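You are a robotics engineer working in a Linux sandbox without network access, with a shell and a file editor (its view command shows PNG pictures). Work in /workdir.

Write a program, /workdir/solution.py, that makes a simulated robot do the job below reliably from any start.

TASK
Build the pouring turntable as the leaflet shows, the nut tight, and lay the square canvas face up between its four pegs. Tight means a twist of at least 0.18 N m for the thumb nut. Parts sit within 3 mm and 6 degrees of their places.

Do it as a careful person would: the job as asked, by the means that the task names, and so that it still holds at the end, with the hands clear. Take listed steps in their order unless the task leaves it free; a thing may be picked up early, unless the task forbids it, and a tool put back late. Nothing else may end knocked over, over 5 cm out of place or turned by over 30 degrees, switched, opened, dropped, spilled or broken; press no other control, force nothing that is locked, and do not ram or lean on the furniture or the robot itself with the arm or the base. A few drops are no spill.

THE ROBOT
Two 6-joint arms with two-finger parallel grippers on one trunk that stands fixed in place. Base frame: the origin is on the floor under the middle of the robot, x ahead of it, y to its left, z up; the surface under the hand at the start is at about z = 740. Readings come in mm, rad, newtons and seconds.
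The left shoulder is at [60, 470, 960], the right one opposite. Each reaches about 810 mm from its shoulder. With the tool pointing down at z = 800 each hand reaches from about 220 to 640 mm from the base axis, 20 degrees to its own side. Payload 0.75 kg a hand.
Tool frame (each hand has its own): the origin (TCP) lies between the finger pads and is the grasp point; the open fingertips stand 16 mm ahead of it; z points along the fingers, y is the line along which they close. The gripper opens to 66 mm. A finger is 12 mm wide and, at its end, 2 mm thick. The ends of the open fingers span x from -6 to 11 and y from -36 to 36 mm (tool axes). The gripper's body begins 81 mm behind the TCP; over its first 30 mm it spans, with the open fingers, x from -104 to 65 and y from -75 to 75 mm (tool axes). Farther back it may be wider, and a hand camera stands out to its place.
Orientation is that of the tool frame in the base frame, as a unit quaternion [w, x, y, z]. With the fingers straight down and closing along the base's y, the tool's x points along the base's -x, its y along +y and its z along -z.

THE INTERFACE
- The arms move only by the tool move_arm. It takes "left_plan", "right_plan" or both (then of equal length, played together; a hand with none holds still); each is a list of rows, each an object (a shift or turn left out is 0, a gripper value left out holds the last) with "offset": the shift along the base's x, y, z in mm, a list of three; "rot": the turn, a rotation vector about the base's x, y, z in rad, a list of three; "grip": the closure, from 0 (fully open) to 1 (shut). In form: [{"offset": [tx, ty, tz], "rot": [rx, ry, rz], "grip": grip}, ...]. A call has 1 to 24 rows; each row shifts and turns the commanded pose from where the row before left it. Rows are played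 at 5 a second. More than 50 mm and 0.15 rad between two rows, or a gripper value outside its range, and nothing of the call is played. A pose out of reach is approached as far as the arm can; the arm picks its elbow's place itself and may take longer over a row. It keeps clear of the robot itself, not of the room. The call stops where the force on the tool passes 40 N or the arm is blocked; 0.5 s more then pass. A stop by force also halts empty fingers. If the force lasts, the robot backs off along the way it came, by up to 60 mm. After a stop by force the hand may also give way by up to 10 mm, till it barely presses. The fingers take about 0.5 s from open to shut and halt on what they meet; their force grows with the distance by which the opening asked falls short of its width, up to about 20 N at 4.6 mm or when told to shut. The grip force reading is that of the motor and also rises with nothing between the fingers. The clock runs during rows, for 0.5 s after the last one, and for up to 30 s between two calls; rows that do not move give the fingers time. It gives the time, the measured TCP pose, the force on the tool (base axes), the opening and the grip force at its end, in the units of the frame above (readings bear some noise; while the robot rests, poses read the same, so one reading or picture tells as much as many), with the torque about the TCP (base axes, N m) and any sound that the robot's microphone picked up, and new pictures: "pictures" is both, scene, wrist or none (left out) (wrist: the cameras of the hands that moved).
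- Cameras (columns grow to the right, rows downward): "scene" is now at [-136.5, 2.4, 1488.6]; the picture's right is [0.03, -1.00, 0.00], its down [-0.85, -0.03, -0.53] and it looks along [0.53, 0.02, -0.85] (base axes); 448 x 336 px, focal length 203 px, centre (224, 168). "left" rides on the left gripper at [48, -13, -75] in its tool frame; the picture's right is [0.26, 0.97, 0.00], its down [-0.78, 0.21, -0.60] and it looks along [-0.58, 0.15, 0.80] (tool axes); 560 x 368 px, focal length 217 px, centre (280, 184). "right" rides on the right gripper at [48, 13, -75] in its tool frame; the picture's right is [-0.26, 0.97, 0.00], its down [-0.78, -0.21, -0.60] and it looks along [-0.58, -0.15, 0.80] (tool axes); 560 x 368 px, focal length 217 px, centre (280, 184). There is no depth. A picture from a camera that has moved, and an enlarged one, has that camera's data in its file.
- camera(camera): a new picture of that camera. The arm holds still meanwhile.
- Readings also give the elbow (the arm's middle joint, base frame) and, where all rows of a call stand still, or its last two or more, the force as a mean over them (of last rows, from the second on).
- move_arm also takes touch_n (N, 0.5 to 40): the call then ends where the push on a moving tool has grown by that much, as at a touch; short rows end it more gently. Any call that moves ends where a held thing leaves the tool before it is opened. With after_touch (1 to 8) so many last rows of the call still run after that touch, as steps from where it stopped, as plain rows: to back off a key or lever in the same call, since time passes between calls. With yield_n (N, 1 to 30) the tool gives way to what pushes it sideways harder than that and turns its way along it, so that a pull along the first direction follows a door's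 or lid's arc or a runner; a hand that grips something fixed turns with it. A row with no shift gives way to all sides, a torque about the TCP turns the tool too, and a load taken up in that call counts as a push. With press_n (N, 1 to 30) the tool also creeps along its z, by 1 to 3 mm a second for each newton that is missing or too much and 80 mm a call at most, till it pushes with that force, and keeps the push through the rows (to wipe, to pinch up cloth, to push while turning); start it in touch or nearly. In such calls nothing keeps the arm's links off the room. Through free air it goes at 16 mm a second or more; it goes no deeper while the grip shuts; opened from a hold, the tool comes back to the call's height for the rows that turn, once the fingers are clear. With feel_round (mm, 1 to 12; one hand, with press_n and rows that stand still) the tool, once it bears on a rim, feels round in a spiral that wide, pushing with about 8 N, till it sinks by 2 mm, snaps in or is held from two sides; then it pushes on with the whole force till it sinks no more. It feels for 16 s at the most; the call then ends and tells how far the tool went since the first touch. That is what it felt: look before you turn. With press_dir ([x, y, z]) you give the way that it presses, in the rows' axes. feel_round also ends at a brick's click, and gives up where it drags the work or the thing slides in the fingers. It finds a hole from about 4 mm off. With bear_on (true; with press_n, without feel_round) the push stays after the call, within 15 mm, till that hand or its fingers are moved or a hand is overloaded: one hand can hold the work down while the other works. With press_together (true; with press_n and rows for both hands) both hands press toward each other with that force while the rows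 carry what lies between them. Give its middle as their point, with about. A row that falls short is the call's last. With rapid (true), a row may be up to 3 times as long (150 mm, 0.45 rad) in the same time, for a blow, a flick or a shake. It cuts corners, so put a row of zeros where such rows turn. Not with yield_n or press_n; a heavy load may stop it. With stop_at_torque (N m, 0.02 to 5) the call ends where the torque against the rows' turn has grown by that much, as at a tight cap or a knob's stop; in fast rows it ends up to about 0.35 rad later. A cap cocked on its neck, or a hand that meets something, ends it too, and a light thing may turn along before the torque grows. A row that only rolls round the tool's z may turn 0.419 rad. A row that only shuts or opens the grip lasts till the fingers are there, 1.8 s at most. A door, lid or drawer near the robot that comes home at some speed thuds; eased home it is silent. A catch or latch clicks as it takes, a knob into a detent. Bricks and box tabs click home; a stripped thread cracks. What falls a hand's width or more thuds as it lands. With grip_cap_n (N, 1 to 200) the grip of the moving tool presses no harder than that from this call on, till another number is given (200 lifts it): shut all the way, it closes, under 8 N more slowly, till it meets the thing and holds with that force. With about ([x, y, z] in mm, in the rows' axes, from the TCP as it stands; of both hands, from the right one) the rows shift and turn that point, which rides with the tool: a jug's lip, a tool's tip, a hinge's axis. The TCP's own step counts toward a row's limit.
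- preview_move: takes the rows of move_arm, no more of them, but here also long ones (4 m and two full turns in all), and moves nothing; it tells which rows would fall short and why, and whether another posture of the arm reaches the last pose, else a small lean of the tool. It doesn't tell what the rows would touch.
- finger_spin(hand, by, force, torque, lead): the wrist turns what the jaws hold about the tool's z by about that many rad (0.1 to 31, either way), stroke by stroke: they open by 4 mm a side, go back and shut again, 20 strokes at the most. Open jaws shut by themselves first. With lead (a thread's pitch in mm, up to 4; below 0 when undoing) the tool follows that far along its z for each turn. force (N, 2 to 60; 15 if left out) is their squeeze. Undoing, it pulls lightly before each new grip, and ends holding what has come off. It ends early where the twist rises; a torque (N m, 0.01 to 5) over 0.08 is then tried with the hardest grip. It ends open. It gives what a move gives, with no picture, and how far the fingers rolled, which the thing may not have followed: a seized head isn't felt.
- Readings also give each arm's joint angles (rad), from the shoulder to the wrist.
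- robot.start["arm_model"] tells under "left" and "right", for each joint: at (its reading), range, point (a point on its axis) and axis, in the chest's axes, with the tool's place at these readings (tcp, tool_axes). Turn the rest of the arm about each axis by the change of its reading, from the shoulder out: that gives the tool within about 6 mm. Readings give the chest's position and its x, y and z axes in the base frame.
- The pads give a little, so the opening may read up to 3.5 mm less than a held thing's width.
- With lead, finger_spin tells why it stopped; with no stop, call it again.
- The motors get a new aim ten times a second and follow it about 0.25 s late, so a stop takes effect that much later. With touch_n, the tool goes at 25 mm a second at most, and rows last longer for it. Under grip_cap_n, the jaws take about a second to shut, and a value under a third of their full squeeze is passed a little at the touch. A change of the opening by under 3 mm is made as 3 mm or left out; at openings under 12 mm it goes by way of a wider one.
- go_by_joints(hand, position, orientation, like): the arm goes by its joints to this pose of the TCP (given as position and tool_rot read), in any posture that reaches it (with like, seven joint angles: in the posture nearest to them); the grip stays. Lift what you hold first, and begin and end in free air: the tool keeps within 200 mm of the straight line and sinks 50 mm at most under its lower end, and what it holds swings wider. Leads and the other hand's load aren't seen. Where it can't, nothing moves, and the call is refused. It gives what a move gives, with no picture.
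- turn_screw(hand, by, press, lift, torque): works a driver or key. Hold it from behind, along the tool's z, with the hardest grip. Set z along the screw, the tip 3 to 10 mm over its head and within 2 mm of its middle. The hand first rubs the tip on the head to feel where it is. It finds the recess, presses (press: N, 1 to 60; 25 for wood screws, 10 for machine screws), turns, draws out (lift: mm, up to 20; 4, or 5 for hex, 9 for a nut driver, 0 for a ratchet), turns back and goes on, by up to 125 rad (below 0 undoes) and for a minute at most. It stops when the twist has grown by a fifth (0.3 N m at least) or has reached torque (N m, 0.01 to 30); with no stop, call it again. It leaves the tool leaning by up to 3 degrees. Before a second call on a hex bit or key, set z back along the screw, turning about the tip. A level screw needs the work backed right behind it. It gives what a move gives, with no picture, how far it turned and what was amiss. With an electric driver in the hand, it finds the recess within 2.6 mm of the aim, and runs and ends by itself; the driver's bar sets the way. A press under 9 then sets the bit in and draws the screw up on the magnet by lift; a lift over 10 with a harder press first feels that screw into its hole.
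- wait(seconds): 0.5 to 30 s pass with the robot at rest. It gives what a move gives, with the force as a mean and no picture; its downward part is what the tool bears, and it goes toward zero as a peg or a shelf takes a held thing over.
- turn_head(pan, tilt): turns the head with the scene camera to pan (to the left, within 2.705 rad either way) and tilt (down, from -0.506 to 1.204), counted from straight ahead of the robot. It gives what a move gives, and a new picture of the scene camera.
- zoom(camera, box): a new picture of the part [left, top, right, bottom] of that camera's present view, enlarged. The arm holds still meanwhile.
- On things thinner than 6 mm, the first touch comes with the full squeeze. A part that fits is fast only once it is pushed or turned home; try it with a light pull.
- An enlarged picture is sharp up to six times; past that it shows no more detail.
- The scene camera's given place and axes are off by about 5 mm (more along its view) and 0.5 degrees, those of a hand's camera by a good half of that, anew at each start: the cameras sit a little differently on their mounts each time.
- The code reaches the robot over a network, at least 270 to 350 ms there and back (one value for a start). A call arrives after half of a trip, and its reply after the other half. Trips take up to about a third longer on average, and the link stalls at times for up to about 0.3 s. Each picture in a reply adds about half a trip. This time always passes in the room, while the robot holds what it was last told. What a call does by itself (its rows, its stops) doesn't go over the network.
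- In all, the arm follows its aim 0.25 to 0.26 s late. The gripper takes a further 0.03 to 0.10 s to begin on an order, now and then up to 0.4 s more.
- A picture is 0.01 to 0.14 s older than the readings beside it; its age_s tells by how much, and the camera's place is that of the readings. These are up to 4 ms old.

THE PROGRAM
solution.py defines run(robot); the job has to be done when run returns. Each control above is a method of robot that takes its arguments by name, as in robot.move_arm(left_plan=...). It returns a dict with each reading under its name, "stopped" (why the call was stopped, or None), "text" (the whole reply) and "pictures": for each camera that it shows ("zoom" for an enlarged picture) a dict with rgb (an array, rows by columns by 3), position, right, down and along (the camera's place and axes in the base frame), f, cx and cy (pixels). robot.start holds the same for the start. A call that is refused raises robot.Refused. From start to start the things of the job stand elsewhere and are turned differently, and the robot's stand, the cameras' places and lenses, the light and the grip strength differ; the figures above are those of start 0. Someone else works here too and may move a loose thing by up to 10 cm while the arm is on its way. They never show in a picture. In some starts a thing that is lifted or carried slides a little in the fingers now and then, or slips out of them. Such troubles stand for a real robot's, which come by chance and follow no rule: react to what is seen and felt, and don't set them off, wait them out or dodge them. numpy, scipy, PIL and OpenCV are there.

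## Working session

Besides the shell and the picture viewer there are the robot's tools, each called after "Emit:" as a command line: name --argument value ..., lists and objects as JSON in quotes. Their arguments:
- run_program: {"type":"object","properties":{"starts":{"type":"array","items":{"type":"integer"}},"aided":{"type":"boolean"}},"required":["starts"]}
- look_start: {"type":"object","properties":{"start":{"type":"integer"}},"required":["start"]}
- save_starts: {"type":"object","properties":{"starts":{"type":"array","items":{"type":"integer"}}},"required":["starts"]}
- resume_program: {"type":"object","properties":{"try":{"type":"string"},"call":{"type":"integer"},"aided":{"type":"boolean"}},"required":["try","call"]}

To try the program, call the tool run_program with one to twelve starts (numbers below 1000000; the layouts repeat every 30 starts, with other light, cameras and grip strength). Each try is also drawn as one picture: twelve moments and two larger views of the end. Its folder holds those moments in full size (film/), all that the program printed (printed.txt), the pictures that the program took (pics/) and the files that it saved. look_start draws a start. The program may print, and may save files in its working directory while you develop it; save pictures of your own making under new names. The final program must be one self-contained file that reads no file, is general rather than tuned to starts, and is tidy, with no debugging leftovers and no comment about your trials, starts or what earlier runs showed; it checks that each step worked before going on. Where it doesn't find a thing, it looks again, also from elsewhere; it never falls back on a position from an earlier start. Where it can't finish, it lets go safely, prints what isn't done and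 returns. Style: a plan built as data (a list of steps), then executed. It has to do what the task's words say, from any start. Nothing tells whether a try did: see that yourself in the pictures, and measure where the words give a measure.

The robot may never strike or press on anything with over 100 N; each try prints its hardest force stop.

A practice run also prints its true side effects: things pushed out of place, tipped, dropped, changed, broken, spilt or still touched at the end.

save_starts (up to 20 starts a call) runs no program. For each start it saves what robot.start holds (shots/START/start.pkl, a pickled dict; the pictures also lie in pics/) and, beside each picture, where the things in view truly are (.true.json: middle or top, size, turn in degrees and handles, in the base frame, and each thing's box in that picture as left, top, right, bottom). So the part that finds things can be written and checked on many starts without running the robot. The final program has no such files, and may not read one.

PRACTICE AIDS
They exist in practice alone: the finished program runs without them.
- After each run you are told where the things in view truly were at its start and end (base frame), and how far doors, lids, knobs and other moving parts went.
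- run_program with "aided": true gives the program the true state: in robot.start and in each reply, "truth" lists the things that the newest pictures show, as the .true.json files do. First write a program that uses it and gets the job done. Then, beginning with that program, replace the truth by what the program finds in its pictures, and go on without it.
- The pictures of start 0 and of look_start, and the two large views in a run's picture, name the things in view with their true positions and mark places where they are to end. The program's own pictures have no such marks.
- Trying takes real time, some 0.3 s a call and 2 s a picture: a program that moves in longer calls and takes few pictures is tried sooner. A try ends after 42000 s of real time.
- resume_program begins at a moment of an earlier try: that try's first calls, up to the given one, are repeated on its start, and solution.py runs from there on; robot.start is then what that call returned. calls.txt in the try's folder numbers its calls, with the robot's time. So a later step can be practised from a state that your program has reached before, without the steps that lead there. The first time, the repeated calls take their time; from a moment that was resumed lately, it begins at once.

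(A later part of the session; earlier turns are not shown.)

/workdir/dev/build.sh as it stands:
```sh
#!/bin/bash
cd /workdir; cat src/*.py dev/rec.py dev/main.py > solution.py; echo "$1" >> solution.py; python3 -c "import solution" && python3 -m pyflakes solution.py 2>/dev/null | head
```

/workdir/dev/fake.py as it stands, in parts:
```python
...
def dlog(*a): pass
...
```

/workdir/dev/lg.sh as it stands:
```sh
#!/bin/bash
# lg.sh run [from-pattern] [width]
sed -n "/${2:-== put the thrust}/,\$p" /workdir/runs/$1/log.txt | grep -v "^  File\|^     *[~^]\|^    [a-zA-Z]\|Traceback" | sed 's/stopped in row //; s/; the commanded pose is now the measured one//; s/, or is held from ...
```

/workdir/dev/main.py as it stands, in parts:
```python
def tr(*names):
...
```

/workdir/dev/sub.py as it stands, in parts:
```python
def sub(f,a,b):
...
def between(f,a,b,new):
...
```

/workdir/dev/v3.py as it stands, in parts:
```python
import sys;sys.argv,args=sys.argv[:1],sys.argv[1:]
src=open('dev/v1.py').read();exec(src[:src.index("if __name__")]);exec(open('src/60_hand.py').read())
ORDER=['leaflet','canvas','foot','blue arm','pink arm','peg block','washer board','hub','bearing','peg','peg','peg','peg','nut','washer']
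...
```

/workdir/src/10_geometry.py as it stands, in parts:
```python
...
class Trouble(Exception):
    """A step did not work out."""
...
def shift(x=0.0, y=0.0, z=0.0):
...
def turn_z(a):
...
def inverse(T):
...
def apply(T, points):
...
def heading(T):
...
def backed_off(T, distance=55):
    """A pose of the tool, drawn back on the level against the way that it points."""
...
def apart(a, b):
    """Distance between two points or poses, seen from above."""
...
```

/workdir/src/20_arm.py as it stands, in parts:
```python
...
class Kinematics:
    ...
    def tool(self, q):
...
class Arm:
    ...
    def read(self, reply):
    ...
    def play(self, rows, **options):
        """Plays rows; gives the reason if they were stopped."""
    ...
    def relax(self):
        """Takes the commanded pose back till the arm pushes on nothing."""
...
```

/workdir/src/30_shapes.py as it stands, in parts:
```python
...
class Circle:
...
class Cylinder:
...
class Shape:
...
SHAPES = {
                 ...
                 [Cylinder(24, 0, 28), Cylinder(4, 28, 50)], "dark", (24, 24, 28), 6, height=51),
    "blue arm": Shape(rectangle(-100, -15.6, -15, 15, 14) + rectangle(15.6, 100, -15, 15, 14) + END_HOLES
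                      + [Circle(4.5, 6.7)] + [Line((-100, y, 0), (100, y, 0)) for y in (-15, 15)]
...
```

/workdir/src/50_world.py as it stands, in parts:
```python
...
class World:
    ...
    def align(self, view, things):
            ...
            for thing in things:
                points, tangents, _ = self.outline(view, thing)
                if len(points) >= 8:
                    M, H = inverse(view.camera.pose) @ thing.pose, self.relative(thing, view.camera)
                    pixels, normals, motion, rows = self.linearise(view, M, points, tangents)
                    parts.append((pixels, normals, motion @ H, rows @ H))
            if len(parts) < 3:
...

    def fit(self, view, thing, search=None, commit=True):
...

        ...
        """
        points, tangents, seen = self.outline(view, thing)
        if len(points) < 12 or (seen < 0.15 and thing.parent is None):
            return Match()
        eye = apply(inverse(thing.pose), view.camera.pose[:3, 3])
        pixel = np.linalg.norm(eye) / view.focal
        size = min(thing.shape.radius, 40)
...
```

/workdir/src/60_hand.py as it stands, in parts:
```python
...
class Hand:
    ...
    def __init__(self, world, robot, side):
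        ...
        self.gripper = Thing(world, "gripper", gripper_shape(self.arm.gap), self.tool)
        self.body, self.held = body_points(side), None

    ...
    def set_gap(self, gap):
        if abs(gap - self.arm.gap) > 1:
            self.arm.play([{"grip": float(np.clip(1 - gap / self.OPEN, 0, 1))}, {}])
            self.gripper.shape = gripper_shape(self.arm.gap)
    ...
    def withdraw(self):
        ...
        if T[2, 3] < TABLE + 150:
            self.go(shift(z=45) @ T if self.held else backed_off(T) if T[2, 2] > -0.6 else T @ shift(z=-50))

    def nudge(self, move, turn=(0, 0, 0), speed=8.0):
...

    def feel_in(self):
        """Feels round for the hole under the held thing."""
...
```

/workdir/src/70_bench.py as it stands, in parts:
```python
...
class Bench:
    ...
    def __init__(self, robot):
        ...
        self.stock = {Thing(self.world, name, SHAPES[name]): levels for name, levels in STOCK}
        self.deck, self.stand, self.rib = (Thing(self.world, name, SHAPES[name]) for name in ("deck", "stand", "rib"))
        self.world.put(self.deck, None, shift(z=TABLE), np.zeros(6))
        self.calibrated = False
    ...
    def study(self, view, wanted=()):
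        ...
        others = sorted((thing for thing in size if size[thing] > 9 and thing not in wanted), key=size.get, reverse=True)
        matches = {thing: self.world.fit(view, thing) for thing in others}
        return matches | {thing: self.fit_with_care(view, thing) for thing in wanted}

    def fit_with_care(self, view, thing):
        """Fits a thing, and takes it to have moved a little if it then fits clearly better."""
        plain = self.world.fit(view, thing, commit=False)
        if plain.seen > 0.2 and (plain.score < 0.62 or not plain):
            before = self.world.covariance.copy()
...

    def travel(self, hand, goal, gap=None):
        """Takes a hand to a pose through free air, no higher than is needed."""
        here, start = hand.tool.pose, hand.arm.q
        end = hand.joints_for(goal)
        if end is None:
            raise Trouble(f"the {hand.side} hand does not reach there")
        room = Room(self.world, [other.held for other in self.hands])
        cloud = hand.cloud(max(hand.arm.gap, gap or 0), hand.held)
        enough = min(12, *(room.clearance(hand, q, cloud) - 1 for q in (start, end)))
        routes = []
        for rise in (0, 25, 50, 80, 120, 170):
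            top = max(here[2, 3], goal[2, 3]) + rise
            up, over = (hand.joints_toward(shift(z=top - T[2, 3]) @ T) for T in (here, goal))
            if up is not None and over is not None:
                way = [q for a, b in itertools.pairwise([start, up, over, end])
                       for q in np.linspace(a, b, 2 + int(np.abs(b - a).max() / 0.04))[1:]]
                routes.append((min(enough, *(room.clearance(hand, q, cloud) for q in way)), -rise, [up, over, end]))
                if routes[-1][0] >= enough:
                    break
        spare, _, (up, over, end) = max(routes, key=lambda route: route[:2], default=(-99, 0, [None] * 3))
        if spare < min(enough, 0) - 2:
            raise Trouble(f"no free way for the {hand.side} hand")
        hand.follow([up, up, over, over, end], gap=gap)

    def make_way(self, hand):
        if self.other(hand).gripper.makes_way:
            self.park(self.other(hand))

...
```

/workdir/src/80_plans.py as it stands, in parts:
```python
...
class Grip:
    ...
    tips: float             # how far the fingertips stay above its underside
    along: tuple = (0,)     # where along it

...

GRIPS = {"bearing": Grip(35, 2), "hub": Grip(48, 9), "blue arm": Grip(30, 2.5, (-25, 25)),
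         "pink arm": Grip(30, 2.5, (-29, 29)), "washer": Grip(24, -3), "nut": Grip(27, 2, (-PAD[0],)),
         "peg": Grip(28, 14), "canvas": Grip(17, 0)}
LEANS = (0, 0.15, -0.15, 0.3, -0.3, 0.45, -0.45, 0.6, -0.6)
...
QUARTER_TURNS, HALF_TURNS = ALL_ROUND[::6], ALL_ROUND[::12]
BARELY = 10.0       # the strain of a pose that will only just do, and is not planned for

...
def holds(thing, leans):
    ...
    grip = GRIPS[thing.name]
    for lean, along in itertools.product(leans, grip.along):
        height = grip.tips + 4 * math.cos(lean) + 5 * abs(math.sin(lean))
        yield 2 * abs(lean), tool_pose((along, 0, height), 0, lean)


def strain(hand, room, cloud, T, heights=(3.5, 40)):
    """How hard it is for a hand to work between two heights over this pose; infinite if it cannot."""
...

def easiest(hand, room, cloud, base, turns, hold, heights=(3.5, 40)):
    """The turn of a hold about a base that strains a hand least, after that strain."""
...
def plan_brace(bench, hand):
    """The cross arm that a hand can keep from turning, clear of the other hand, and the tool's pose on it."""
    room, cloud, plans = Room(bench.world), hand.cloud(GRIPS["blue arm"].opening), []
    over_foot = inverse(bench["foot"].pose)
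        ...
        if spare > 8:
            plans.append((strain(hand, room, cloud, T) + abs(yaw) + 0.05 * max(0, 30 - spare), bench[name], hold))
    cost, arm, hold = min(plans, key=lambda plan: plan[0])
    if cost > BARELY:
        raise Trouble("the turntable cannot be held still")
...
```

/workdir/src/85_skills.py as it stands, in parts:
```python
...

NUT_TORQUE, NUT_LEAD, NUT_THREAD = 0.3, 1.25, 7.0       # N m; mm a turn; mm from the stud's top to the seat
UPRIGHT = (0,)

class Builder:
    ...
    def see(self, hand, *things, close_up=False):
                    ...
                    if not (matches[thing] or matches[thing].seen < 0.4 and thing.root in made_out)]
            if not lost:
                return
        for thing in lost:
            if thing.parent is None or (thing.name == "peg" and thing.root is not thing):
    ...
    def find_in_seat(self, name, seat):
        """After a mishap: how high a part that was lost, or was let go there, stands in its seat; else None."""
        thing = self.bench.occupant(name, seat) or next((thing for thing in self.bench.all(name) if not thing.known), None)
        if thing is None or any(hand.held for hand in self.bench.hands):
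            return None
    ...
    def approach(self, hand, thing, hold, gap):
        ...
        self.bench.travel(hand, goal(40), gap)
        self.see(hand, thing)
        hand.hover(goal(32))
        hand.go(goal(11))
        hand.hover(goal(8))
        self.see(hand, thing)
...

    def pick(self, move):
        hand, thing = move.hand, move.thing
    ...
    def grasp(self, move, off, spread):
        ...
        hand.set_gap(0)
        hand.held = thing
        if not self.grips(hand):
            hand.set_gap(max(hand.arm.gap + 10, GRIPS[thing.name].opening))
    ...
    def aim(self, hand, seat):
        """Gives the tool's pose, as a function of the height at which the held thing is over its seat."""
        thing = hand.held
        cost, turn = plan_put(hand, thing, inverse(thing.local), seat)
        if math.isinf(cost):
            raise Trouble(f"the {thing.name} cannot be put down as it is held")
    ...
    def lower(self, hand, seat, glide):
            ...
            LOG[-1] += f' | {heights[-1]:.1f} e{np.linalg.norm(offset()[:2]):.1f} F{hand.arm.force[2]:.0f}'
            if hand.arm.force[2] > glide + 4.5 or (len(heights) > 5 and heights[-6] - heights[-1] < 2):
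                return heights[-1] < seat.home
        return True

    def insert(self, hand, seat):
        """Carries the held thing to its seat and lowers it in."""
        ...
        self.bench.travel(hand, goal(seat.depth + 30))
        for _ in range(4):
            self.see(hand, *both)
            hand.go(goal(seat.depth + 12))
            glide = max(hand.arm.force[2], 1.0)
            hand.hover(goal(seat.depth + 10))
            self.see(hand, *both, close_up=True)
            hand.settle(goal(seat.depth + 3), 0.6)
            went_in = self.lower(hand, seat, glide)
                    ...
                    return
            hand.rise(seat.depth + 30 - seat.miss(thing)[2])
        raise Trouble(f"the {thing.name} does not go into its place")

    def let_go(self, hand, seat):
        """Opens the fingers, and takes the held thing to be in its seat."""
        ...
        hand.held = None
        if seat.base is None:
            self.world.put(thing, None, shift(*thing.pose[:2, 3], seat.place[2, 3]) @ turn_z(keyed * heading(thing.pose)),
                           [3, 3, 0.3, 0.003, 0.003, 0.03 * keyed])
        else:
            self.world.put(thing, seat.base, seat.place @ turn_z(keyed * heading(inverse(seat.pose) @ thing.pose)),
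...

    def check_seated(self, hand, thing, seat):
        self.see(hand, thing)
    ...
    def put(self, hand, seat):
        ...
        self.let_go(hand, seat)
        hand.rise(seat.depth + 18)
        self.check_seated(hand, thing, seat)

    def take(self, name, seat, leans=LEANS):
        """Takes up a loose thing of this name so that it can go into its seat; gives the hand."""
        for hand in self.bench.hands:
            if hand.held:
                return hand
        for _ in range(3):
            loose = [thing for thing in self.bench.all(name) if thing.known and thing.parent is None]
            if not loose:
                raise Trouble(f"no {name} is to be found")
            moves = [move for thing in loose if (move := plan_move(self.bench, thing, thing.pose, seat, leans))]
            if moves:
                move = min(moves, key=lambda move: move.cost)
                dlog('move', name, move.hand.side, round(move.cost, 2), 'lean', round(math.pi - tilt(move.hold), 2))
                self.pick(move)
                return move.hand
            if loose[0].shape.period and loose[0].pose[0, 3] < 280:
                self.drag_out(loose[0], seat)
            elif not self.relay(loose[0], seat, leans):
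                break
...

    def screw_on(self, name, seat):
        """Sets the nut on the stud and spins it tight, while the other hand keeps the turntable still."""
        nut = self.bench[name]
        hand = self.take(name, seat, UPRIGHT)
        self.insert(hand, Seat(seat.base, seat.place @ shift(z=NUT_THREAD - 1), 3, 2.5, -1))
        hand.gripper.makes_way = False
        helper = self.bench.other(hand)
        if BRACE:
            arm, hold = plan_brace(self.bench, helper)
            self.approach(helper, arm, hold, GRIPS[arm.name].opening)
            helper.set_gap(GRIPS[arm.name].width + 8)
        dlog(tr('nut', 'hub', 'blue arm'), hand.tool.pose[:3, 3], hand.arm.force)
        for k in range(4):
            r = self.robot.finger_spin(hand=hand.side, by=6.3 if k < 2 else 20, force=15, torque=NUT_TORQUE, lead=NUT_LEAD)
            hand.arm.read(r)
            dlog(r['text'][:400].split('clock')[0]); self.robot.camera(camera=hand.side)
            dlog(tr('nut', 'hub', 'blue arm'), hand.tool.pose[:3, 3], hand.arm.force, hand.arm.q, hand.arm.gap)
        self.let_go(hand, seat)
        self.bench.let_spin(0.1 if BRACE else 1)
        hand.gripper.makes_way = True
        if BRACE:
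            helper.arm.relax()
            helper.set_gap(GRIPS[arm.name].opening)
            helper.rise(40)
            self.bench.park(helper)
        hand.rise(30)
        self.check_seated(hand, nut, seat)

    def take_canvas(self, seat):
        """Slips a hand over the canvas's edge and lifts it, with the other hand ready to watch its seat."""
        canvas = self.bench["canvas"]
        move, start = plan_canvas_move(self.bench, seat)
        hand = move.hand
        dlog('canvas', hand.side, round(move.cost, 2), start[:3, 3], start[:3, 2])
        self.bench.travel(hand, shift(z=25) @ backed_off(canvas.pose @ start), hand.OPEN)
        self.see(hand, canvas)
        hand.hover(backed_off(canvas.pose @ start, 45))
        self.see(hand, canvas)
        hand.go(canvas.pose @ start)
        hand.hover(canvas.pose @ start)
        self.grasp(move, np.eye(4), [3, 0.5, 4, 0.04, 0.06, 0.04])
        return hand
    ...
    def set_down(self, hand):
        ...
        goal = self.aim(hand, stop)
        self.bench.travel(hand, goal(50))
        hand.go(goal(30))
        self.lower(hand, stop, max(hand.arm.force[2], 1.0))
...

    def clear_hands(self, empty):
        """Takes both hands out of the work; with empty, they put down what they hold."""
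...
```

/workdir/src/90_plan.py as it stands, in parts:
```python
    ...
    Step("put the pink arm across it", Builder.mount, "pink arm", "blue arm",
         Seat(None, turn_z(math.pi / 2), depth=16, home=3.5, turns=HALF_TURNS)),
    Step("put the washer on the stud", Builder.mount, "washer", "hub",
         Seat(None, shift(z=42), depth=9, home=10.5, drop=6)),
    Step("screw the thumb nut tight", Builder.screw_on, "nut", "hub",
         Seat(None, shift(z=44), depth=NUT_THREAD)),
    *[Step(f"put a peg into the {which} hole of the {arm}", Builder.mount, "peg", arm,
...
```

```bash
cd /workdir && cat > /tmp/e.py <<'EOF'
exec(open('/workdir/dev/sub.py').read())
sub('50_world.py','''                points, tangents, seen = self.outline(view, thing)
                if len(points) < 12:
                    self.restore(before)
                    return Match()
''','''                points, tangents, _ = self.outline(view, thing)
                if len(points) < 12:
                    self.restore(before)
                    return Match(seen=seen)
''')
sub('30_shapes.py','''    "blue arm": Shape(''','''    "stud": Shape([Cylinder(4, 28, 50), Circle(3, 51)], [Cylinder(4, 28, 50), Cylinder(3, 50, 51)], face=(5, 5, 51), height=51),
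    "blue arm": Shape(''')
sub('70_bench.py','''        self.deck, self.stand, self.rib = (Thing(self.world, name, SHAPES[name]) for name in ("deck", "stand", "rib"))
''','''        self.deck, self.stand, self.rib, self.stud = (Thing(self.world, name, SHAPES[name])
                                                      for name in ("deck", "stand", "rib", "stud"))
''')
sub('70_bench.py','''        matches = {thing: self.world.fit(view, thing) for thing in others}
''','''        matches = {thing: self.world.fit(view, thing) for thing in others}
        if self["hub"].parent is self["foot"] and view.camera is not self.scene:
            self.world.put(self.stud, self["hub"], np.eye(4), np.zeros(6))
            self.world.loosen(self["hub"], [0.1, 0.1, 0, 0.002, 0.002, 0])
            matches[self.stud] = self.world.fit(view, self.stud)
            self.forget(self.stud)
''')
sub('80_plans.py','''"blue arm": Grip(30, 2.5, (-25, 25)),
         "pink arm": Grip(30, 2.5, (-29, 29)), "washer": Grip(24, -3), "nut": Grip(27, 2, (-PAD[0],)),
         "peg"''','''"blue arm": Grip(30, 1.5), "pink arm": Grip(30, 8),
         "washer": Grip(24, -3), "nut": Grip(27, 3, -PAD[0]), "peg"''')
sub('80_plans.py','along: tuple = (0,)     # where along it','along: float = 0.0      # how far the pads are from its middle')
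sub('80_plans.py','''    for lean, along in itertools.product(leans, grip.along):''','''    for lean in leans:''')
sub('80_plans.py','tool_pose((along, 0, height), 0, lean)','tool_pose((grip.along, 0, height), 0, lean)')
sub('90_plan.py','depth=16, home=3.5, turns','depth=16, home=8.5, drop=6, turns')
sub('90_plan.py','depth=9, home=10.5, drop=6','depth=9, home=11, drop=6')
sub('85_skills.py','''            if hand.arm.force[2] > glide + 4.5 or (len(heights) > 5 and heights[-6] - heights[-1] < 2):
''','''            stuck = lambda steps, progress: len(heights) > steps and heights[-1 - steps] - heights[-1] < progress
            if hand.arm.force[2] > glide + (2 if stuck(1, 0.3) else 4.5) or stuck(5, 2):
''')
sub('85_skills.py','''            self.see(hand, *both)
            hand.go(goal(seat.depth + 12))''','''            self.see(hand, *both, close_up=True)
            hand.go(goal(seat.depth + 12))''')
sub('85_skills.py','''            if not lost:
                return
''','''            if not lost:
                return matches
''')
sub('85_skills.py','''        self.see(hand, thing)
        dlog('   proud', seat.miss(thing))
        if seat.miss(thing)[2] > 2:
''','''        match = self.see(hand, thing, close_up=thing.name == "washer")[thing]
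        dlog('   proud', seat.miss(thing))
        if seat.miss(thing)[2] > 2 or match.score < (0.55 if thing.name == "washer" else 0.33):
''')
sub('85_skills.py','''        hand.rise(seat.depth + 18)
        self.check_seated(hand, thing, seat)
''','''        hand.rise(seat.depth + 18)
        try:
            self.check_seated(hand, thing, seat)
        except Trouble:
            if thing.name != "washer" or seat.base is None:
                raise
            self.check_seated(self.press_down(thing, seat), thing, seat)

    def press_down(self, washer, seat):
        """Pushes down a washer that hangs on the stud, with a fingertip on either side; gives the hand."""
        dlog('press down')
        self.world.put(washer, seat.base, seat.place, [0.2, 0.2, 0.5, 0.004, 0.004, 0])
        hold, room = seat.place @ tool_pose((0, 0, seat.depth + 11)), Room(self.world)
        _, turn, hand = min((easiest(hand, room, hand.cloud(14), seat.base.pose, ALL_ROUND, hold) + (hand,)
                             for hand in self.bench.hands), key=lambda plan: plan[0])
        self.approach(hand, seat.base, turn @ hold, 14)
        hand.feel_in()
        hand.rise(30)
        hand.set_gap(40)
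        return hand
''')
between('85_skills.py','    def screw_on','    def take_canvas','''    def screw_on(self, name, seat):
        """Sets the nut on the stud and screws it tight, while the other hand keeps the turntable still."""
        nut, opening = self.bench[name], GRIPS[name].opening
        if self.find_in_seat(name, seat) is None:
            hand = self.take(name, seat, UPRIGHT)
            self.insert(hand, Seat(seat.base, seat.place @ shift(z=seat.depth - 1), depth=3, home=2.8, drop=-1))
        else:
            move = plan_move(self.bench, nut, nut.pose, seat, UPRIGHT)
            if move is None:
                raise Trouble("the nut is out of reach")
            hand = move.hand
            self.approach(hand, nut, move.hold, opening)
        hand.gripper.makes_way = False
        helper = self.bench.other(hand)
        arm, hold = plan_brace(self.bench, helper)
        self.approach(helper, arm, hold, GRIPS[arm.name].opening)
        helper.set_gap(GRIPS[arm.name].width + 8)
        self.spin_tight(hand, nut, seat)
        hand.gripper.makes_way = True
        hand.rise(30)
        helper.arm.relax()
        helper.set_gap(GRIPS[arm.name].opening)
        helper.rise(40)
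        self.bench.park(helper)
        self.check_seated(hand, nut, seat)

    def spin_tight(self, hand, nut, seat):
        """Turns the nut stroke by stroke, till two strokes in a row meet the full twist."""
        stops, height = 0, seat.miss(nut)[2]
        (_, hold), = holds(nut, UPRIGHT)
        for _ in range(STROKES):
            hand.set_gap(0)
            if hand.arm.gap < GRIPS["nut"].width - 5:
                raise Trouble("the nut is not between the fingers")
            start = hand.arm.q[5]
            stopped = hand.roll(STROKE, -NUT_LEAD, stop_at_torque=NUT_TORQUE)
            dlog('   stroke', round(hand.arm.q[5] - start, 2), stopped, 'T', hand.arm.torque, 'F', hand.arm.force, 'gap', hand.arm.gap, 'tool', seat.miss(hand.tool))
            height = max(0, height - NUT_LEAD * (hand.arm.q[5] - start) / (2 * math.pi))
            stops = stops + 1 if stopped else 0
            hand.arm.relax()
            hand.set_gap(GRIPS["nut"].opening)
            hand.held = None
            self.world.put(nut, seat.base, seat.place @ shift(z=height), [0.2, 0.2, 1.0, 0.005, 0.005, 0])
            self.bench.let_spin(0.05)
            if stops == 2:
                return
            hand.roll(max(-STROKE, hand.arm.q[5] - 1.5) if stopped else -STROKE)
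            self.see(hand, nut, close_up=True)
            height = seat.miss(nut)[2]
            dlog('   nut', seat.miss(nut), tr('nut', 'hub', 'blue arm'), 'tool', seat.miss(hand.tool))
            goal = pose(t=nut.pose[:3, 3]) @ turn_z(heading(hand.tool.pose @ inverse(hold))) @ hold
            hand.hover(goal, 1.5)
            hand.settle(goal, 0.6)
        raise Trouble("the nut does not get tight")

''')
sub('85_skills.py','''NUT_TORQUE, NUT_LEAD, NUT_THREAD = 0.3, 1.25, 7.0       # N m; mm a turn; mm from the stud's top to the seat
''','''NUT_TORQUE, NUT_LEAD = 0.27, 1.25       # N m; mm a turn
STROKES, STROKE = 16, 2.6               # how many at the most; how far the wrist rolls to either side
''')
sub('90_plan.py','depth=NUT_THREAD','depth=7')
sub('60_hand.py','''            self.go(shift(z=45) @ T if self.held else backed_off(T) if T[2, 2] > -0.6 else T @ shift(z=-50))
''','''            goal = shift(z=45) @ T if self.held else backed_off(T) if T[2, 2] > -0.6 else T @ shift(z=-50)
            self.nudge(goal[:3, 3] - T[:3, 3])
''')
sub('60_hand.py','''    def feel_in(self):''','''    def roll(self, angle, lead=0.0, **options):
        """Rolls the last joint alone to this angle, rising by lead for each turn; gives the reason if stopped."""
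        start = self.arm.q + self.arm.lead
        count = math.ceil(abs(angle - self.arm.q[5]) / 0.14) or 1
        step = (angle - self.arm.q[5]) / count
        row = {"rot": (step * self.kinematics.tool(start)[:3, 2]).tolist(), "offset": [0, 0, lead * step / (2 * math.pi)]}
        return self.arm.play([row] * count, **options)

    def feel_in(self):''')
sub('70_bench.py','''            if up is not None and over is not None:
''','''            up = start if up is None else up
            if over is not None:
''')
# set down as first held
sub('85_skills.py','''        hand.held = thing
        if not self.grips''','''        hand.held, hand.hold = thing, move.hold
        if not self.grips''')
sub('60_hand.py','self.body, self.held = body_points(side), None','self.body, self.held, self.hold = body_points(side), None, None')
sub('85_skills.py','''        thing = hand.held
        stops =''','''        thing = hand.held
        self.world.put(thing, hand.tool, inverse(hand.hold), np.zeros(6))
        stops =''')
sub('85_skills.py','''        self.bench.travel(hand, goal(50))
        hand.go(goal(30))''','''        self.bench.travel(hand, goal(70))
        hand.go(goal(20 + 0.3 * thing.shape.radius))''')
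EOF
python3 /tmp/e.py; dev/build.sh ""
```

```text
(no output)
```

Emit:
run_program --starts '[4,3]' --aided true

```text
start 4: the program ran to its end; ended at 523 s after 335 calls; force stops 4, the hardest at 49 N; side effects: spin nut is still touched; picture: runs/033_start4/film.png
truly, at the start (base frame, mm): spindle foot middle [299.0, 42.0, 771.0], turned 170.0 degrees; thrust bearing middle [209.0, 186.0, 745.0], turned -177.0 degrees; turntable hub middle [427.0, 100.0, 765.0], turned -170.0 degrees; blue cross arm middle [280.0, -203.0, 747.0], turned -84.0 degrees; steel washer middle [480.0, -96.0, 757.0], turned -86.0 degrees; canvas peg middle [360.0, -123.0, 763.0], turned -94.0 degrees; canvas peg middle [356.0, -178.0, 763.0], turned -94.0 degrees; canvas peg middle [352.0, -233.0, 763.0], turned -94.0 degrees; canvas peg middle [315.0, -346.0, 759.0], turned 127.0 degrees; square blank canvas middle [415.0, 253.0, 788.0], turned -115.0 degrees; thumb nut middle [474.0, -170.0, 753.0], turned 104.0 degrees; washer board middle [482.0, -126.0, 748.0], turned -86.0 degrees; peg block middle [354.0, -205.0, 748.0], turned -94.0 degrees; leaflet middle [676.0, 50.0, 873.0], turned -75.0 degrees
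truly, at the end (base frame, mm): spindle foot middle [299.0, 42.0, 771.0], turned 170.0 degrees; thrust bearing middle [299.0, 43.0, 775.0], turned -54.0 degrees; turntable hub middle [233.0, -118.0, 765.0], turned 149.0 degrees; blue cross arm middle [280.0, -84.0, 768.0], turned 8.0 degrees; pink cross arm middle [281.0, -85.0, 769.0], turned -82.0 degrees; steel washer middle [395.0, -77.0, 741.0], turned -7.0 degrees; canvas peg middle [361.0, -123.0, 763.0], turned -95.0 degrees; canvas peg middle [356.0, -178.0, 763.0], turned -95.0 degrees; canvas peg middle [351.0, -233.0, 763.0], turned -95.0 degrees; canvas peg middle [315.0, -346.0, 759.0], turned 127.0 degrees; square blank canvas middle [415.0, 253.0, 788.0], turned -115.0 degrees; thumb nut middle [269.0, -114.0, 803.0], turned 99.0 degrees; peg block middle [354.0, -206.0, 748.0], turned -95.0 degrees; washer board middle [481.0, -128.0, 748.0], turned -85.0 degrees; leaflet middle [676.0, 50.0, 873.0], turned -75.0 degrees
Trying to put the thrust bearing on the spindle: the bearing is not where it should be.
Trying to screw the thumb nut tight: the right hand was stopped: stopped in row 4 (right hand): the held thing left the tool; the commanded pose is now the measured one.
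Trying to screw the thumb nut tight: the right hand was stopped: stopped in row 5 (right hand): the held thing left the tool; the commanded pose is now the measured one.
Trying to screw the thumb nut tight: no free way for the left hand.
Trying to screw the thumb nut tight: the right hand was stopped: stopped in row 6 (right hand): the force on the tool passed its limit at 47 N (the readings are from after the stop); the commanded pose is now the measured one.
Trying to screw the thumb nut tight: the right hand was stopped: stopped in row 6 (right hand): the force on the tool passed its limit at 44 N (the readings are from after the stop); the commanded pose is now the measured one.
Trying to screw the thumb nut tight: the right hand was stopped: stopped in row 5 (right hand): the force on the tool passed its limit at 49 N (the readings are from after the stop); the commanded pose is now the measured one.
Not done: screw the thumb nut tight; put a peg into the first hole of the blue arm; put a peg into the second hole of the blue arm; put a peg into the first hole of the pink arm; put a peg into the second hole of the pink arm; lay the canvas between the pegs
cpu 30

start 3: the program ran to its end; ended at 539 s after 330 calls; force stops 0; side effects: none; picture: runs/033_start3/film.png
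truly, at the start (base frame, mm): spindle foot middle [507.0, 0.0, 771.0], turned -178.0 degrees; thrust bearing middle [593.0, 180.0, 745.0], turned -141.0 degrees; turntable hub middle [275.0, 92.0, 765.0], turned -22.0 degrees; blue cross arm middle [312.0, -251.0, 747.0], turned 91.0 degrees; pink cross arm middle [253.0, -190.0, 747.0], turned -88.0 degrees; steel washer middle [561.0, -141.0, 757.0], turned -122.0 degrees; canvas peg middle [388.0, -108.0, 763.0], turned -90.0 degrees; canvas peg middle [388.0, -163.0, 763.0], turned -90.0 degrees; canvas peg middle [388.0, -218.0, 763.0], turned -90.0 degrees; canvas peg middle [508.0, -278.0, 759.0], turned 54.0 degrees; square blank canvas middle [419.0, 258.0, 788.0], turned -79.0 degrees; thumb nut middle [548.0, -204.0, 753.0], turned -61.0 degrees; canvas stand block middle [419.0, 258.0, 760.0], turned -79.0 degrees; peg block middle [388.0, -190.0, 748.0], turned -90.0 degrees; washer board middle [545.0, -167.0, 748.0], turned -122.0 degrees; leaflet middle [759.0, 111.0, 873.0], turned -87.0 degrees
truly, at the end (base frame, mm): spindle foot middle [342.0, 11.0, 771.0], turned -174.0 degrees; turntable hub middle [342.0, 11.0, 806.0], turned 68.0 degrees; blue cross arm middle [343.0, 10.0, 816.0], turned -154.0 degrees; pink cross arm middle [343.0, 10.0, 816.0], turned 114.0 degrees; steel washer middle [561.0, -141.0, 757.0], turned -122.0 degrees; canvas peg middle [388.0, -108.0, 763.0], turned -90.0 degrees; canvas peg middle [388.0, -163.0, 763.0], turned -90.0 degrees; canvas peg middle [388.0, -218.0, 763.0], turned -90.0 degrees; canvas peg middle [508.0, -278.0, 759.0], turned 54.0 degrees; square blank canvas middle [419.0, 258.0, 788.0], turned -79.0 degrees; thumb nut middle [548.0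, -204.0, 753.0], turned -61.0 degrees; canvas stand block middle [419.0, 258.0, 760.0], turned -79.0 degrees; peg block middle [388.0, -190.0, 748.0], turned -90.0 degrees; washer board middle [545.0, -167.0, 748.0], turned -122.0 degrees
Trying to put the pink arm across it: the pink arm is not right down.
Trying to put the pink arm across it: the left hand does not get to the pink arm.
Trying to put the pink arm across it: the left hand does not get to the pink arm.
Trying to put the pink arm across it: the left hand does not get to the pink arm.
Trying to put the pink arm across it: the left hand does not get to the pink arm.
Trying to put the pink arm across it: the left hand does not get to the pink arm.
Not done: put the pink arm across it; put the washer on the stud; screw the thumb nut tight; put a peg into the first hole of the blue arm; put a peg into the second hole of the blue arm; put a peg into the first hole of the pink arm; put a peg into the second hole of the pink arm; lay the canvas between the pegs
cpu 31
```

```bash
cd /workdir && dev/lg.sh 033_start4 "== put the blue" 260 | grep -v "discover\|merit\|scene" | grep -v "^#.*pic" | head -34; echo;  dev/lg.sh 033_start3 "== put the blue" 200 | grep -v "discover\|merit\|scene" | head -30
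```

```text
== put the blue arm on the stud blue arm
move blue arm right 0.68 lean 0.15
   lower 1 | 26.2 e1.1 F-0 | 26.3 e0.7 F2 | 25.0 e1.4 F3 | 22.6 e1.0 F3 | 20.5 e1.1 F3 | 19.0 e1.1 F3 | 14.0 e0.4 F2 | 8.9 e0.3 F2 | 2.7 e0.4 F3 | 0.5 e0.6 F3
   miss [-0.69  0.86  0.02]
   proud [ 0.2  -0.07 -0.35]
== put the pink arm across it pink arm
drag right [65.66  0.    0.  ]
move pink arm right 1.25 lean 0.0
   lower 2 | 17.3 e0.6 F-2 | 17.3 e1.6 F1 | 13.6 e0.5 F-0 | 12.6 e2.5 F-2 | 12.1 e1.4 F2 | 10.4 e0.4 F0 | 10.1 e1.4 F3 | 7.7 e1.4 F7
   miss [-1.09  0.22  7.27]
   proud [-0.09 -0.1  -0.02]
== put the washer on the stud washer
move washer right 0.68 lean 0.3
   lower 2 | 9.6 e0.1 F3 | 9.3 e0.4 F6
   miss [-0.13  1.21  8.78]
   proud [-0.08 -0.28  0.11]
== screw the thumb nut tight nut
move nut right 0.69 lean 0.0
#257 STOPPED 4 (right hand): the held thing left the tool
!! TROUBLE the right hand was stopped: 4 (right hand): the held thing left the tool
== recover
== screw the thumb nut tight nut
move nut right 0.66 lean 0.0
#277 STOPPED 5 (right hand): the held thing left the tool
!! TROUBLE the right hand was stopped: 5 (right hand): the held thing left the tool
== recover
== screw the thumb nut tight nut
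move nut right 0.67 lean 0.0
   lower 3 | 4.4 e0.4 F3 | 1.7 e1.5 F6 | 1.7 e1.4 F8
   miss [ 0.05 -0.76  1.27]
!! TROUBLE no free way for the left hand
== recover
#318 STOPPED 6 (right hand): the force on the tool passed its limit at 47 N (the readings are from after the stop)
!! TROUBLE the right hand was stopped: 6 (right hand): the force on the tool passed its limit at 47 N (the readings are from after the stop)

== put the blue arm on the stud blue arm
move blue arm right 0.58 lean 0.15
#129 pic26 right: foot 0.63/1.4(-8.5,4.4,0.3), *blue arm 0.83/0.7(-6.4,3.1,-0.1)
#132 pic27 right: foot 0.69/0.4(-8.5,4.5,0.2), *blue arm 0.77/0.8(-6.4,3.3,-0.2)
#139 pic28 right: *foot 0.59/1.1(-8.6,4.0,0.3), *hub 0.49/0.2(-8.3,4.2,0.6), *blue arm 0.74/1.0(-8.5,4.0,-0.0)
#141 pic29 right: *foot 0.58/0.6(-8.6,3.9,0.4), *hub 0.47/0.2(-8.4,4.1,0.7), *blue arm 0.75/0.2(-9.1,4.0,-0.6)
   lower 1 | 26.7 e1.3 F2 | 25.3 e1.1 F0 | 23.6 e0.3 F-1 | 23.5 e1.2 F2 | 22.5 e0.9 F3 | 22.3 e0.6 F5
#154 STOPPED 1 (right hand): it sank and bears again
   felt [-2.52 -1.97 -0.51]
   lower 1
#156 pic30 right: *foot 0.69/0.6(-8.7,3.9,0.4), *hub 0.60/1.3(-8.4,4.0,-0.3), *blue arm 0.79/1.2(-8.8,3.9,-0.3)
   miss [-0.75 -0.72 -0.47]
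#161 pic31 right: *foot 0.69/0.5(-8.6,3.9,0.3), *blue arm 0.82/1.7(-8.5,4.6,-0.2)
   proud [-0.11 -0.16 -0.28]
== put the pink arm across it pink arm
move pink arm right 1.28 lean 0.0
#164 pic32 right: foot 0.64/1.4(-8.6,4.0,0.4), *pink arm 0.83/0.6(-7.4,3.5,0.0)
#169 pic33 right: foot 0.59/1.2(-8.6,4.1,0.4), *pink arm 0.81/0.6(-7.4,3.6,-0.0)
#176 pic34 right: *foot! 0.00/0.0(-8.7,3.7,0.4), *blue arm 0.79/1.9(-8.6,4.2,0.1), *pink arm 0.79/0.8(-7.8,4.0,-0.3)
#178 pic35 right: *foot 0.75/0.3(-8.7,3.7,0.4), *blue arm 0.78/0.8(-8.6,4.1,0.1), *pink arm 0.81/0.2(-8.4,4.0,0.6)
   lower 1 | 19.3 e2.1 F2 | 17.4 e1.3 F3 | 15.8 e0.7 F3 | 13.1 e0.8 F2 | 11.3 e0.7 F3 | 6.9 e1.1 F7
#193 pic36 right: *foot 0.83/0.6(-8.7,3.7,0.4), *blue arm 0.80/0.8(-8.7,4.0,0.1), *pink arm 0.81/1.1(-8.0,3.8,-0.1)
   miss [-0.4   1.06  6.77]
#199 pic37 right: *foot 0.78/0.8(-8.7,3.7,0.4), *pink arm 0.46/2.7(-8.6,2.3,-3.2)
   proud [-0.07  0.17  3.67]
!! TROUBLE the pink arm is not right down
== recover
== put the pink arm across it pink arm
#213 pic42 left: hub! 0.27/1.0, *foot 0.53/0.8(-8.4,4.1,0.4), *blue arm 0.73/0.8(-7.5,3.6,0.1)
   in seat? pink arm 0.75
```

```bash
cd /workdir && grep -n "bearing" runs/033_start4/log.txt | head -8 | cut -c1-200; grep -n "nut" runs/033_start4/log.txt | sed -n 2,18p | cut -c1-200;  python3 dev/calls.py 033_start4 254 258 | cut -c1-170 | sed 's/dq \[[^]]*\]//'
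```

```text
20:  discover bearing None 
36:  discover bearing [207. 182. 740.] (-2.0,-3.8,0.5)
46:== put the thrust bearing on the spindle bearing
47:move bearing left 0.61 lean 0.15
48:#28 pic11 left: foot 0.54/0.8(-1.3,-2.7,0.0), *bearing! 0.15/1.1(-8.7,-65.0,-0.5)
49:#29 pic12 left: *bearing! 0.09/0.6(-9.7,-72.0,0.5)
50:!! TROUBLE the bearing is not where it should be
56:  discover bearing [217. 253. 740.] (-1.1,-2.8,0.5)
117:== screw the thumb nut tight nut
118:move nut right 0.69 lean 0.0
119:#244 pic50 right: *nut 0.67/1.8(0.1,-1.5,0.8)
120:#249 pic51 right: *nut 0.64/1.3(0.2,-1.6,0.9)
128:  discover nut [ 475. -175.  748.] (-0.1,-3.6,0.5)
129:== screw the thumb nut tight nut
130:move nut right 0.66 lean 0.0
131:#268 pic56 right: *nut 0.69/1.0(-0.1,-1.9,0.6)
132:#273 pic57 right: *nut 0.63/1.0(-0.2,-1.9,0.8)
140:  discover nut [ 475. -175.  748.] (0.4,-2.6,0.5)
141:== screw the thumb nut tight nut
142:move nut right 0.67 lean 0.0
143:#288 pic62 right: *nut 0.67/0.9(0.3,-1.3,0.6)
144:#292 pic63 right: *nut 0.65/0.9(0.2,-1.3,0.7)
145:#302 pic64 right: *foot 0.63/1.0(-0.4,-1.8,0.1), *hub 0.50/0.4(-0.5,-2.5,0.4), *nut 0.63/1.4(-0.5,-2.1,1.0)
146:#305 pic65 right: *foot 0.61/0.8(-0.4,-1.7,0.1), *hub! 0.00/0.0(-0.4,-2.5,0.4), *nut 0.54/0.8(-0.9,-2.9,0.9)
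148:#313 pic66 right: *foot 0.70/0.8(-0.2,-1.5,0.1), *hub! 0.00/0.0(-0.1,-2.2,-0.6), *nut 0.66/0.7(-0.2,-2.9,0.6)
254 r 1 cmd [-0.8 -0.4 -0. ] [-2.  4.  0.] got [-0.2 -0.3 -0.3] [-0.  2.  2.]  F [4. 2. 0.] gap 42.0 
255 r 2 cmd [0 0 0] [0. 0. 0.] got [-1.9 -1.1  0.1] [-6.  7. -2.]  F [-3. -2.  2.] gap 24.4 
256 r 5 cmd [ 5.2  3.8 48.4] [ 19. -26.   2.] got [-0.3  0.5 31.2] [-2.  8.  4.]  F [-1. -0. -6.] gap 24.4 
257 r 14 cmd [-178.6  211.9   71.3] [-11.   9. 545.] got [ 2.   1.1 84.4] [  9. -10.   8.]  F [7. 6. 1.] gap 0.0 stopped in row 4 
258 l 1 cmd [ 1.1 -0.2 -0.1] [-1. -0. -0.] got [0. 0. 0.] [0. 0. 0.]  F [-2.  1. -1.] gap 62.9 
{'left': [0.1, -0.28, 2.1, -0.05, 1.29, 0.11], 'right': [0.6, 0.64, 1.21, 0.04, 1.32, 0.07]}
```

```bash
cd /workdir && cat > /tmp/e.py <<'EOF'
exec(open('/workdir/dev/sub.py').read())
between('70_bench.py','    def travel(self','    def make_way','''    def travel(self, hand, goal, gap=None):
        """Takes a hand to a pose through free air, no higher and no farther round than is needed."""
        here, start, end = hand.tool.pose, hand.arm.q, hand.joints_for(goal)
        if end is None:
            raise Trouble(f"the {hand.side} hand does not reach there")
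        room = Room(self.world, [other.held for other in self.hands])
        cloud = hand.cloud(max(hand.arm.gap, gap or 0), hand.held)
        enough = min(12, *(room.clearance(hand, q, cloud) - 1 for q in (start, end)))
        best, most = None, min(enough, 0) - 2
        for (out, back), rise in itertools.product(((0, 0), (0, 90), (90, 0)), (0, 25, 50, 80, 120, 170)):
            ends = here @ shift(z=-out), goal @ shift(z=-back)
            top = max(T[2, 3] for T in ends) + rise
            up, over = (shift(z=top - T[2, 3]) @ T for T in ends)
            stops = [q for q in map(hand.joints_toward, [ends[0]] * bool(out) + [up, over] + [ends[1]] * bool(back))
                     if q is not None]
            way = [q for a, b in itertools.pairwise([start, *stops, end])
                   for q in np.linspace(a, b, 2 + int(np.abs(b - a).max() / 0.04))[1:]]
            spare = min(room.clearance(hand, q, cloud) for q in way)
            if spare > most:
                best, most = stops, spare
            if most >= enough:
                break
        if best is None:
            raise Trouble(f"no free way for the {hand.side} hand")
        hand.follow([q for q in best for _ in range(2)] + [end], gap=gap)

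''')
sub('80_plans.py','along: float = 0.0      # how far the pads are from its middle','along: tuple = (0,)     # how far the pads may be from its middle')
sub('80_plans.py','''"blue arm": Grip(30, 1.5), "pink arm": Grip(30, 8),
         "washer": Grip(24, -3), "nut": Grip(27, 3, -PAD[0]), "peg"''','''"blue arm": Grip(30, 1.5, (0, -27, 27)),
         "pink arm": Grip(30, 8, (0, -27, 27)), "washer": Grip(24, -3), "nut": Grip(27, 3, (-PAD[0],)),
         "peg"''')
sub('80_plans.py','''    for lean in leans:''','''    for along, lean in itertools.product(grip.along, leans):''')
sub('80_plans.py','yield 2 * abs(lean), tool_pose((grip.along, 0, height), 0, lean)','yield 2 * abs(lean) + 0.15 * abs(along), tool_pose((along, 0, height), 0, lean)')
sub('80_plans.py','def strain(hand, room, cloud, T, heights=(3.5, 40)):','def strain(hand, room, cloud, T, heights=(1.5, 40)):')
sub('80_plans.py','hold, heights=(3.5, 40)):','hold, heights=(1.5, 40)):')
sub('80_plans.py','room, cloud, plans = Room(bench.world), hand.cloud(GRIPS["blue arm"].opening), []','room, cloud, plans = Room(bench.world), hand.cloud(BRACE_GAP), []')
sub('80_plans.py','''            plans.append((strain(hand, room, cloud, T) + abs(yaw) + 0.05 * max(0, 30 - spare), bench[name], hold))
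    cost, arm, hold = min(plans, key=lambda plan: plan[0])
''','''            cost = strain(hand, room, cloud, T, (0, 10)) + strain(hand, room, cloud, backed_off(T), (0, 25))
            plans.append((cost + abs(yaw) + 0.05 * max(0, 30 - spare), bench[name], hold))
    cost, arm, hold = min(plans, key=lambda plan: plan[0])
''')
sub('80_plans.py','BARELY = 10.0 ','BRACE_GAP = 54.0\nBARELY = 10.0 ')
sub('85_skills.py','''    def pick(self, move):''','''    def slip_in(self, hand, thing, hold, gap):
        """Brings the open hand to a hold on a thing from the side, by sight."""
        goal = lambda distance: backed_off(thing.pose @ hold, distance)
        self.bench.travel(hand, shift(z=25) @ goal(55), gap)
        self.see(hand, thing)
        hand.go(goal(48))
        hand.hover(goal(42))
        self.see(hand, thing)
        hand.go(goal(4))
        hand.hover(goal(0))

    def pick(self, move):''')
sub('85_skills.py','''        self.bench.travel(hand, shift(z=25) @ backed_off(canvas.pose @ start), hand.OPEN)
        self.see(hand, canvas)
        hand.hover(backed_off(canvas.pose @ start, 45))
        self.see(hand, canvas)
        hand.go(canvas.pose @ start)
        hand.hover(canvas.pose @ start)
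''','''        self.slip_in(hand, canvas, start, hand.OPEN)
''')
sub('85_skills.py','''        self.approach(helper, arm, hold, GRIPS[arm.name].opening)
''','''        self.slip_in(helper, arm, hold, BRACE_GAP)
''')
sub('85_skills.py','''        helper.set_gap(GRIPS[arm.name].opening)
        helper.rise(40)
''','''        helper.set_gap(BRACE_GAP)
        helper.withdraw()
''')
sub('85_skills.py','def insert(self, hand, seat):','def insert(self, hand, seat, tries=4):')
sub('85_skills.py','''        for _ in range(4):
            self.see(hand, *both, close_up=True)
''','''        for again in range(tries):
            if again:
                hand.rise(seat.depth + 30 - seat.miss(thing)[2])
            self.see(hand, *both, close_up=True)
''')
sub('85_skills.py','''            hand.rise(seat.depth + 30 - seat.miss(thing)[2])
        raise''','''        raise''')
sub('85_skills.py','''depth=3, home=2.8, drop=-1))''','''depth=3, home=2.8, drop=-1), tries=1)''')
sub('85_skills.py','''            hand.arm.relax()
            if hand.held and hand.arm.gap < 3:
                self.bench.forget(hand.held)
                hand.held = None
''','''            hand.arm.relax()
            if hand.held and (hand.arm.gap < 3 or self.on_thread(hand.held)):
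                self.bench.forget(hand.held)
                hand.held = None
            if not hand.held and hand.squeezing and hand.arm.gap >= 3:
                hand.set_gap(hand.arm.gap + 15)
''')
sub('85_skills.py','''    def clear_hands(self''','''    def on_thread(self, thing):
        """Whether this is the nut, so near the stud that lifting it might lift the hub too."""
        x, y, z = apply(inverse(self.bench["hub"].pose), thing.pose[:3, 3])
        return thing.name == "nut" and math.hypot(x, y) < 4 and z < SHAPES["hub"].height + 3.5

    def clear_hands(self''')
sub('60_hand.py','''        if abs(gap - self.arm.gap) > 1:
''','''        self.squeezing = gap == 0
        if abs(gap - self.arm.gap) > 1:
''')
sub('60_hand.py','self.body, self.held, self.hold = body_points(side), None, None','self.body, self.squeezing = body_points(side), False\n        self.held = self.hold = None')
sub('85_skills.py','''            if thing.name != "washer" or seat.base is None:
                raise
            self.check_seated(self.press_down(thing, seat), thing, seat)
''','''            if seat.base is None:
                raise
            self.check_seated(self.press_down(thing, seat), thing, seat)
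''')
between('85_skills.py','    def press_down','    def take(self','''    def press_down(self, thing, seat):
        """Pushes down a part that hangs in its seat, with a fingertip on either side of its middle; gives the hand."""
        dlog('press down')
        self.seat_in(thing, seat)
        room, gap = Room(self.world), 16
        hold = tool_pose((0, 0, seat.depth + thing.shape.face[2] + 8))
        _, turn, hand = min((easiest(hand, room, hand.cloud(gap), seat.pose, ALL_ROUND, hold) + (hand,)
                             for hand in self.bench.hands), key=lambda plan: plan[0])
        self.approach(hand, seat.base, seat.place @ turn @ hold, gap)
        hand.feel_in()
        self.bench.let_spin(0.05)
        hand.rise(seat.depth + 25)
        hand.set_gap(40)
        return hand

''')
between('85_skills.py','    def let_go','    def check_seated','''    def seat_in(self, thing, seat):
        """Takes a thing to be right in its seat, turned as it is."""
        keyed = bool(thing.shape.period)
        turn = turn_z(keyed * heading(inverse(seat.pose) @ thing.pose))
        if seat.base is None:
            self.world.put(thing, None, shift(*seat.miss(thing)[:2] @ seat.place[:2, :2].T) @ seat.place @ turn,
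                           [3, 3, 0.3, 0.003, 0.003, 0.03 * keyed])
        else:
            self.world.put(thing, seat.base, seat.place @ turn, [0.2, 0.2, 2, 0.004, 0.004, 0.02 * keyed])

    def let_go(self, hand, seat):
        thing = hand.held
        hand.arm.relax()
        hand.set_gap(GRIPS[thing.name].opening)
        hand.held = None
        self.seat_in(thing, seat)

''')
sub('85_skills.py','''        thing = self.bench.occupant(name, seat) or next((thing for thing in self.bench.all(name) if not thing.known), None)
''','''        suspects = [thing for thing in self.bench.all(name) if not thing.known or apart(thing.pose, seat.pose) < 10]
        thing = max(suspects, key=lambda thing: thing.known, default=None)
''')
EOF
python3 /tmp/e.py; dev/build.sh ""; python3 dev/t17.py | cut -c1-100 | awk '{printf "%s; ", $0} END{print ""}'
```

```text
Traceback (most recent call last):
  File "/workdir/dev/t17.py", line 8, in <module>
    w.put(t,b['hub'],seat.place@(m.turn if m else np.eye(4)),z)
                                 ^^^^^^
AttributeError: 'Move' object has no attribute 'turn'
```

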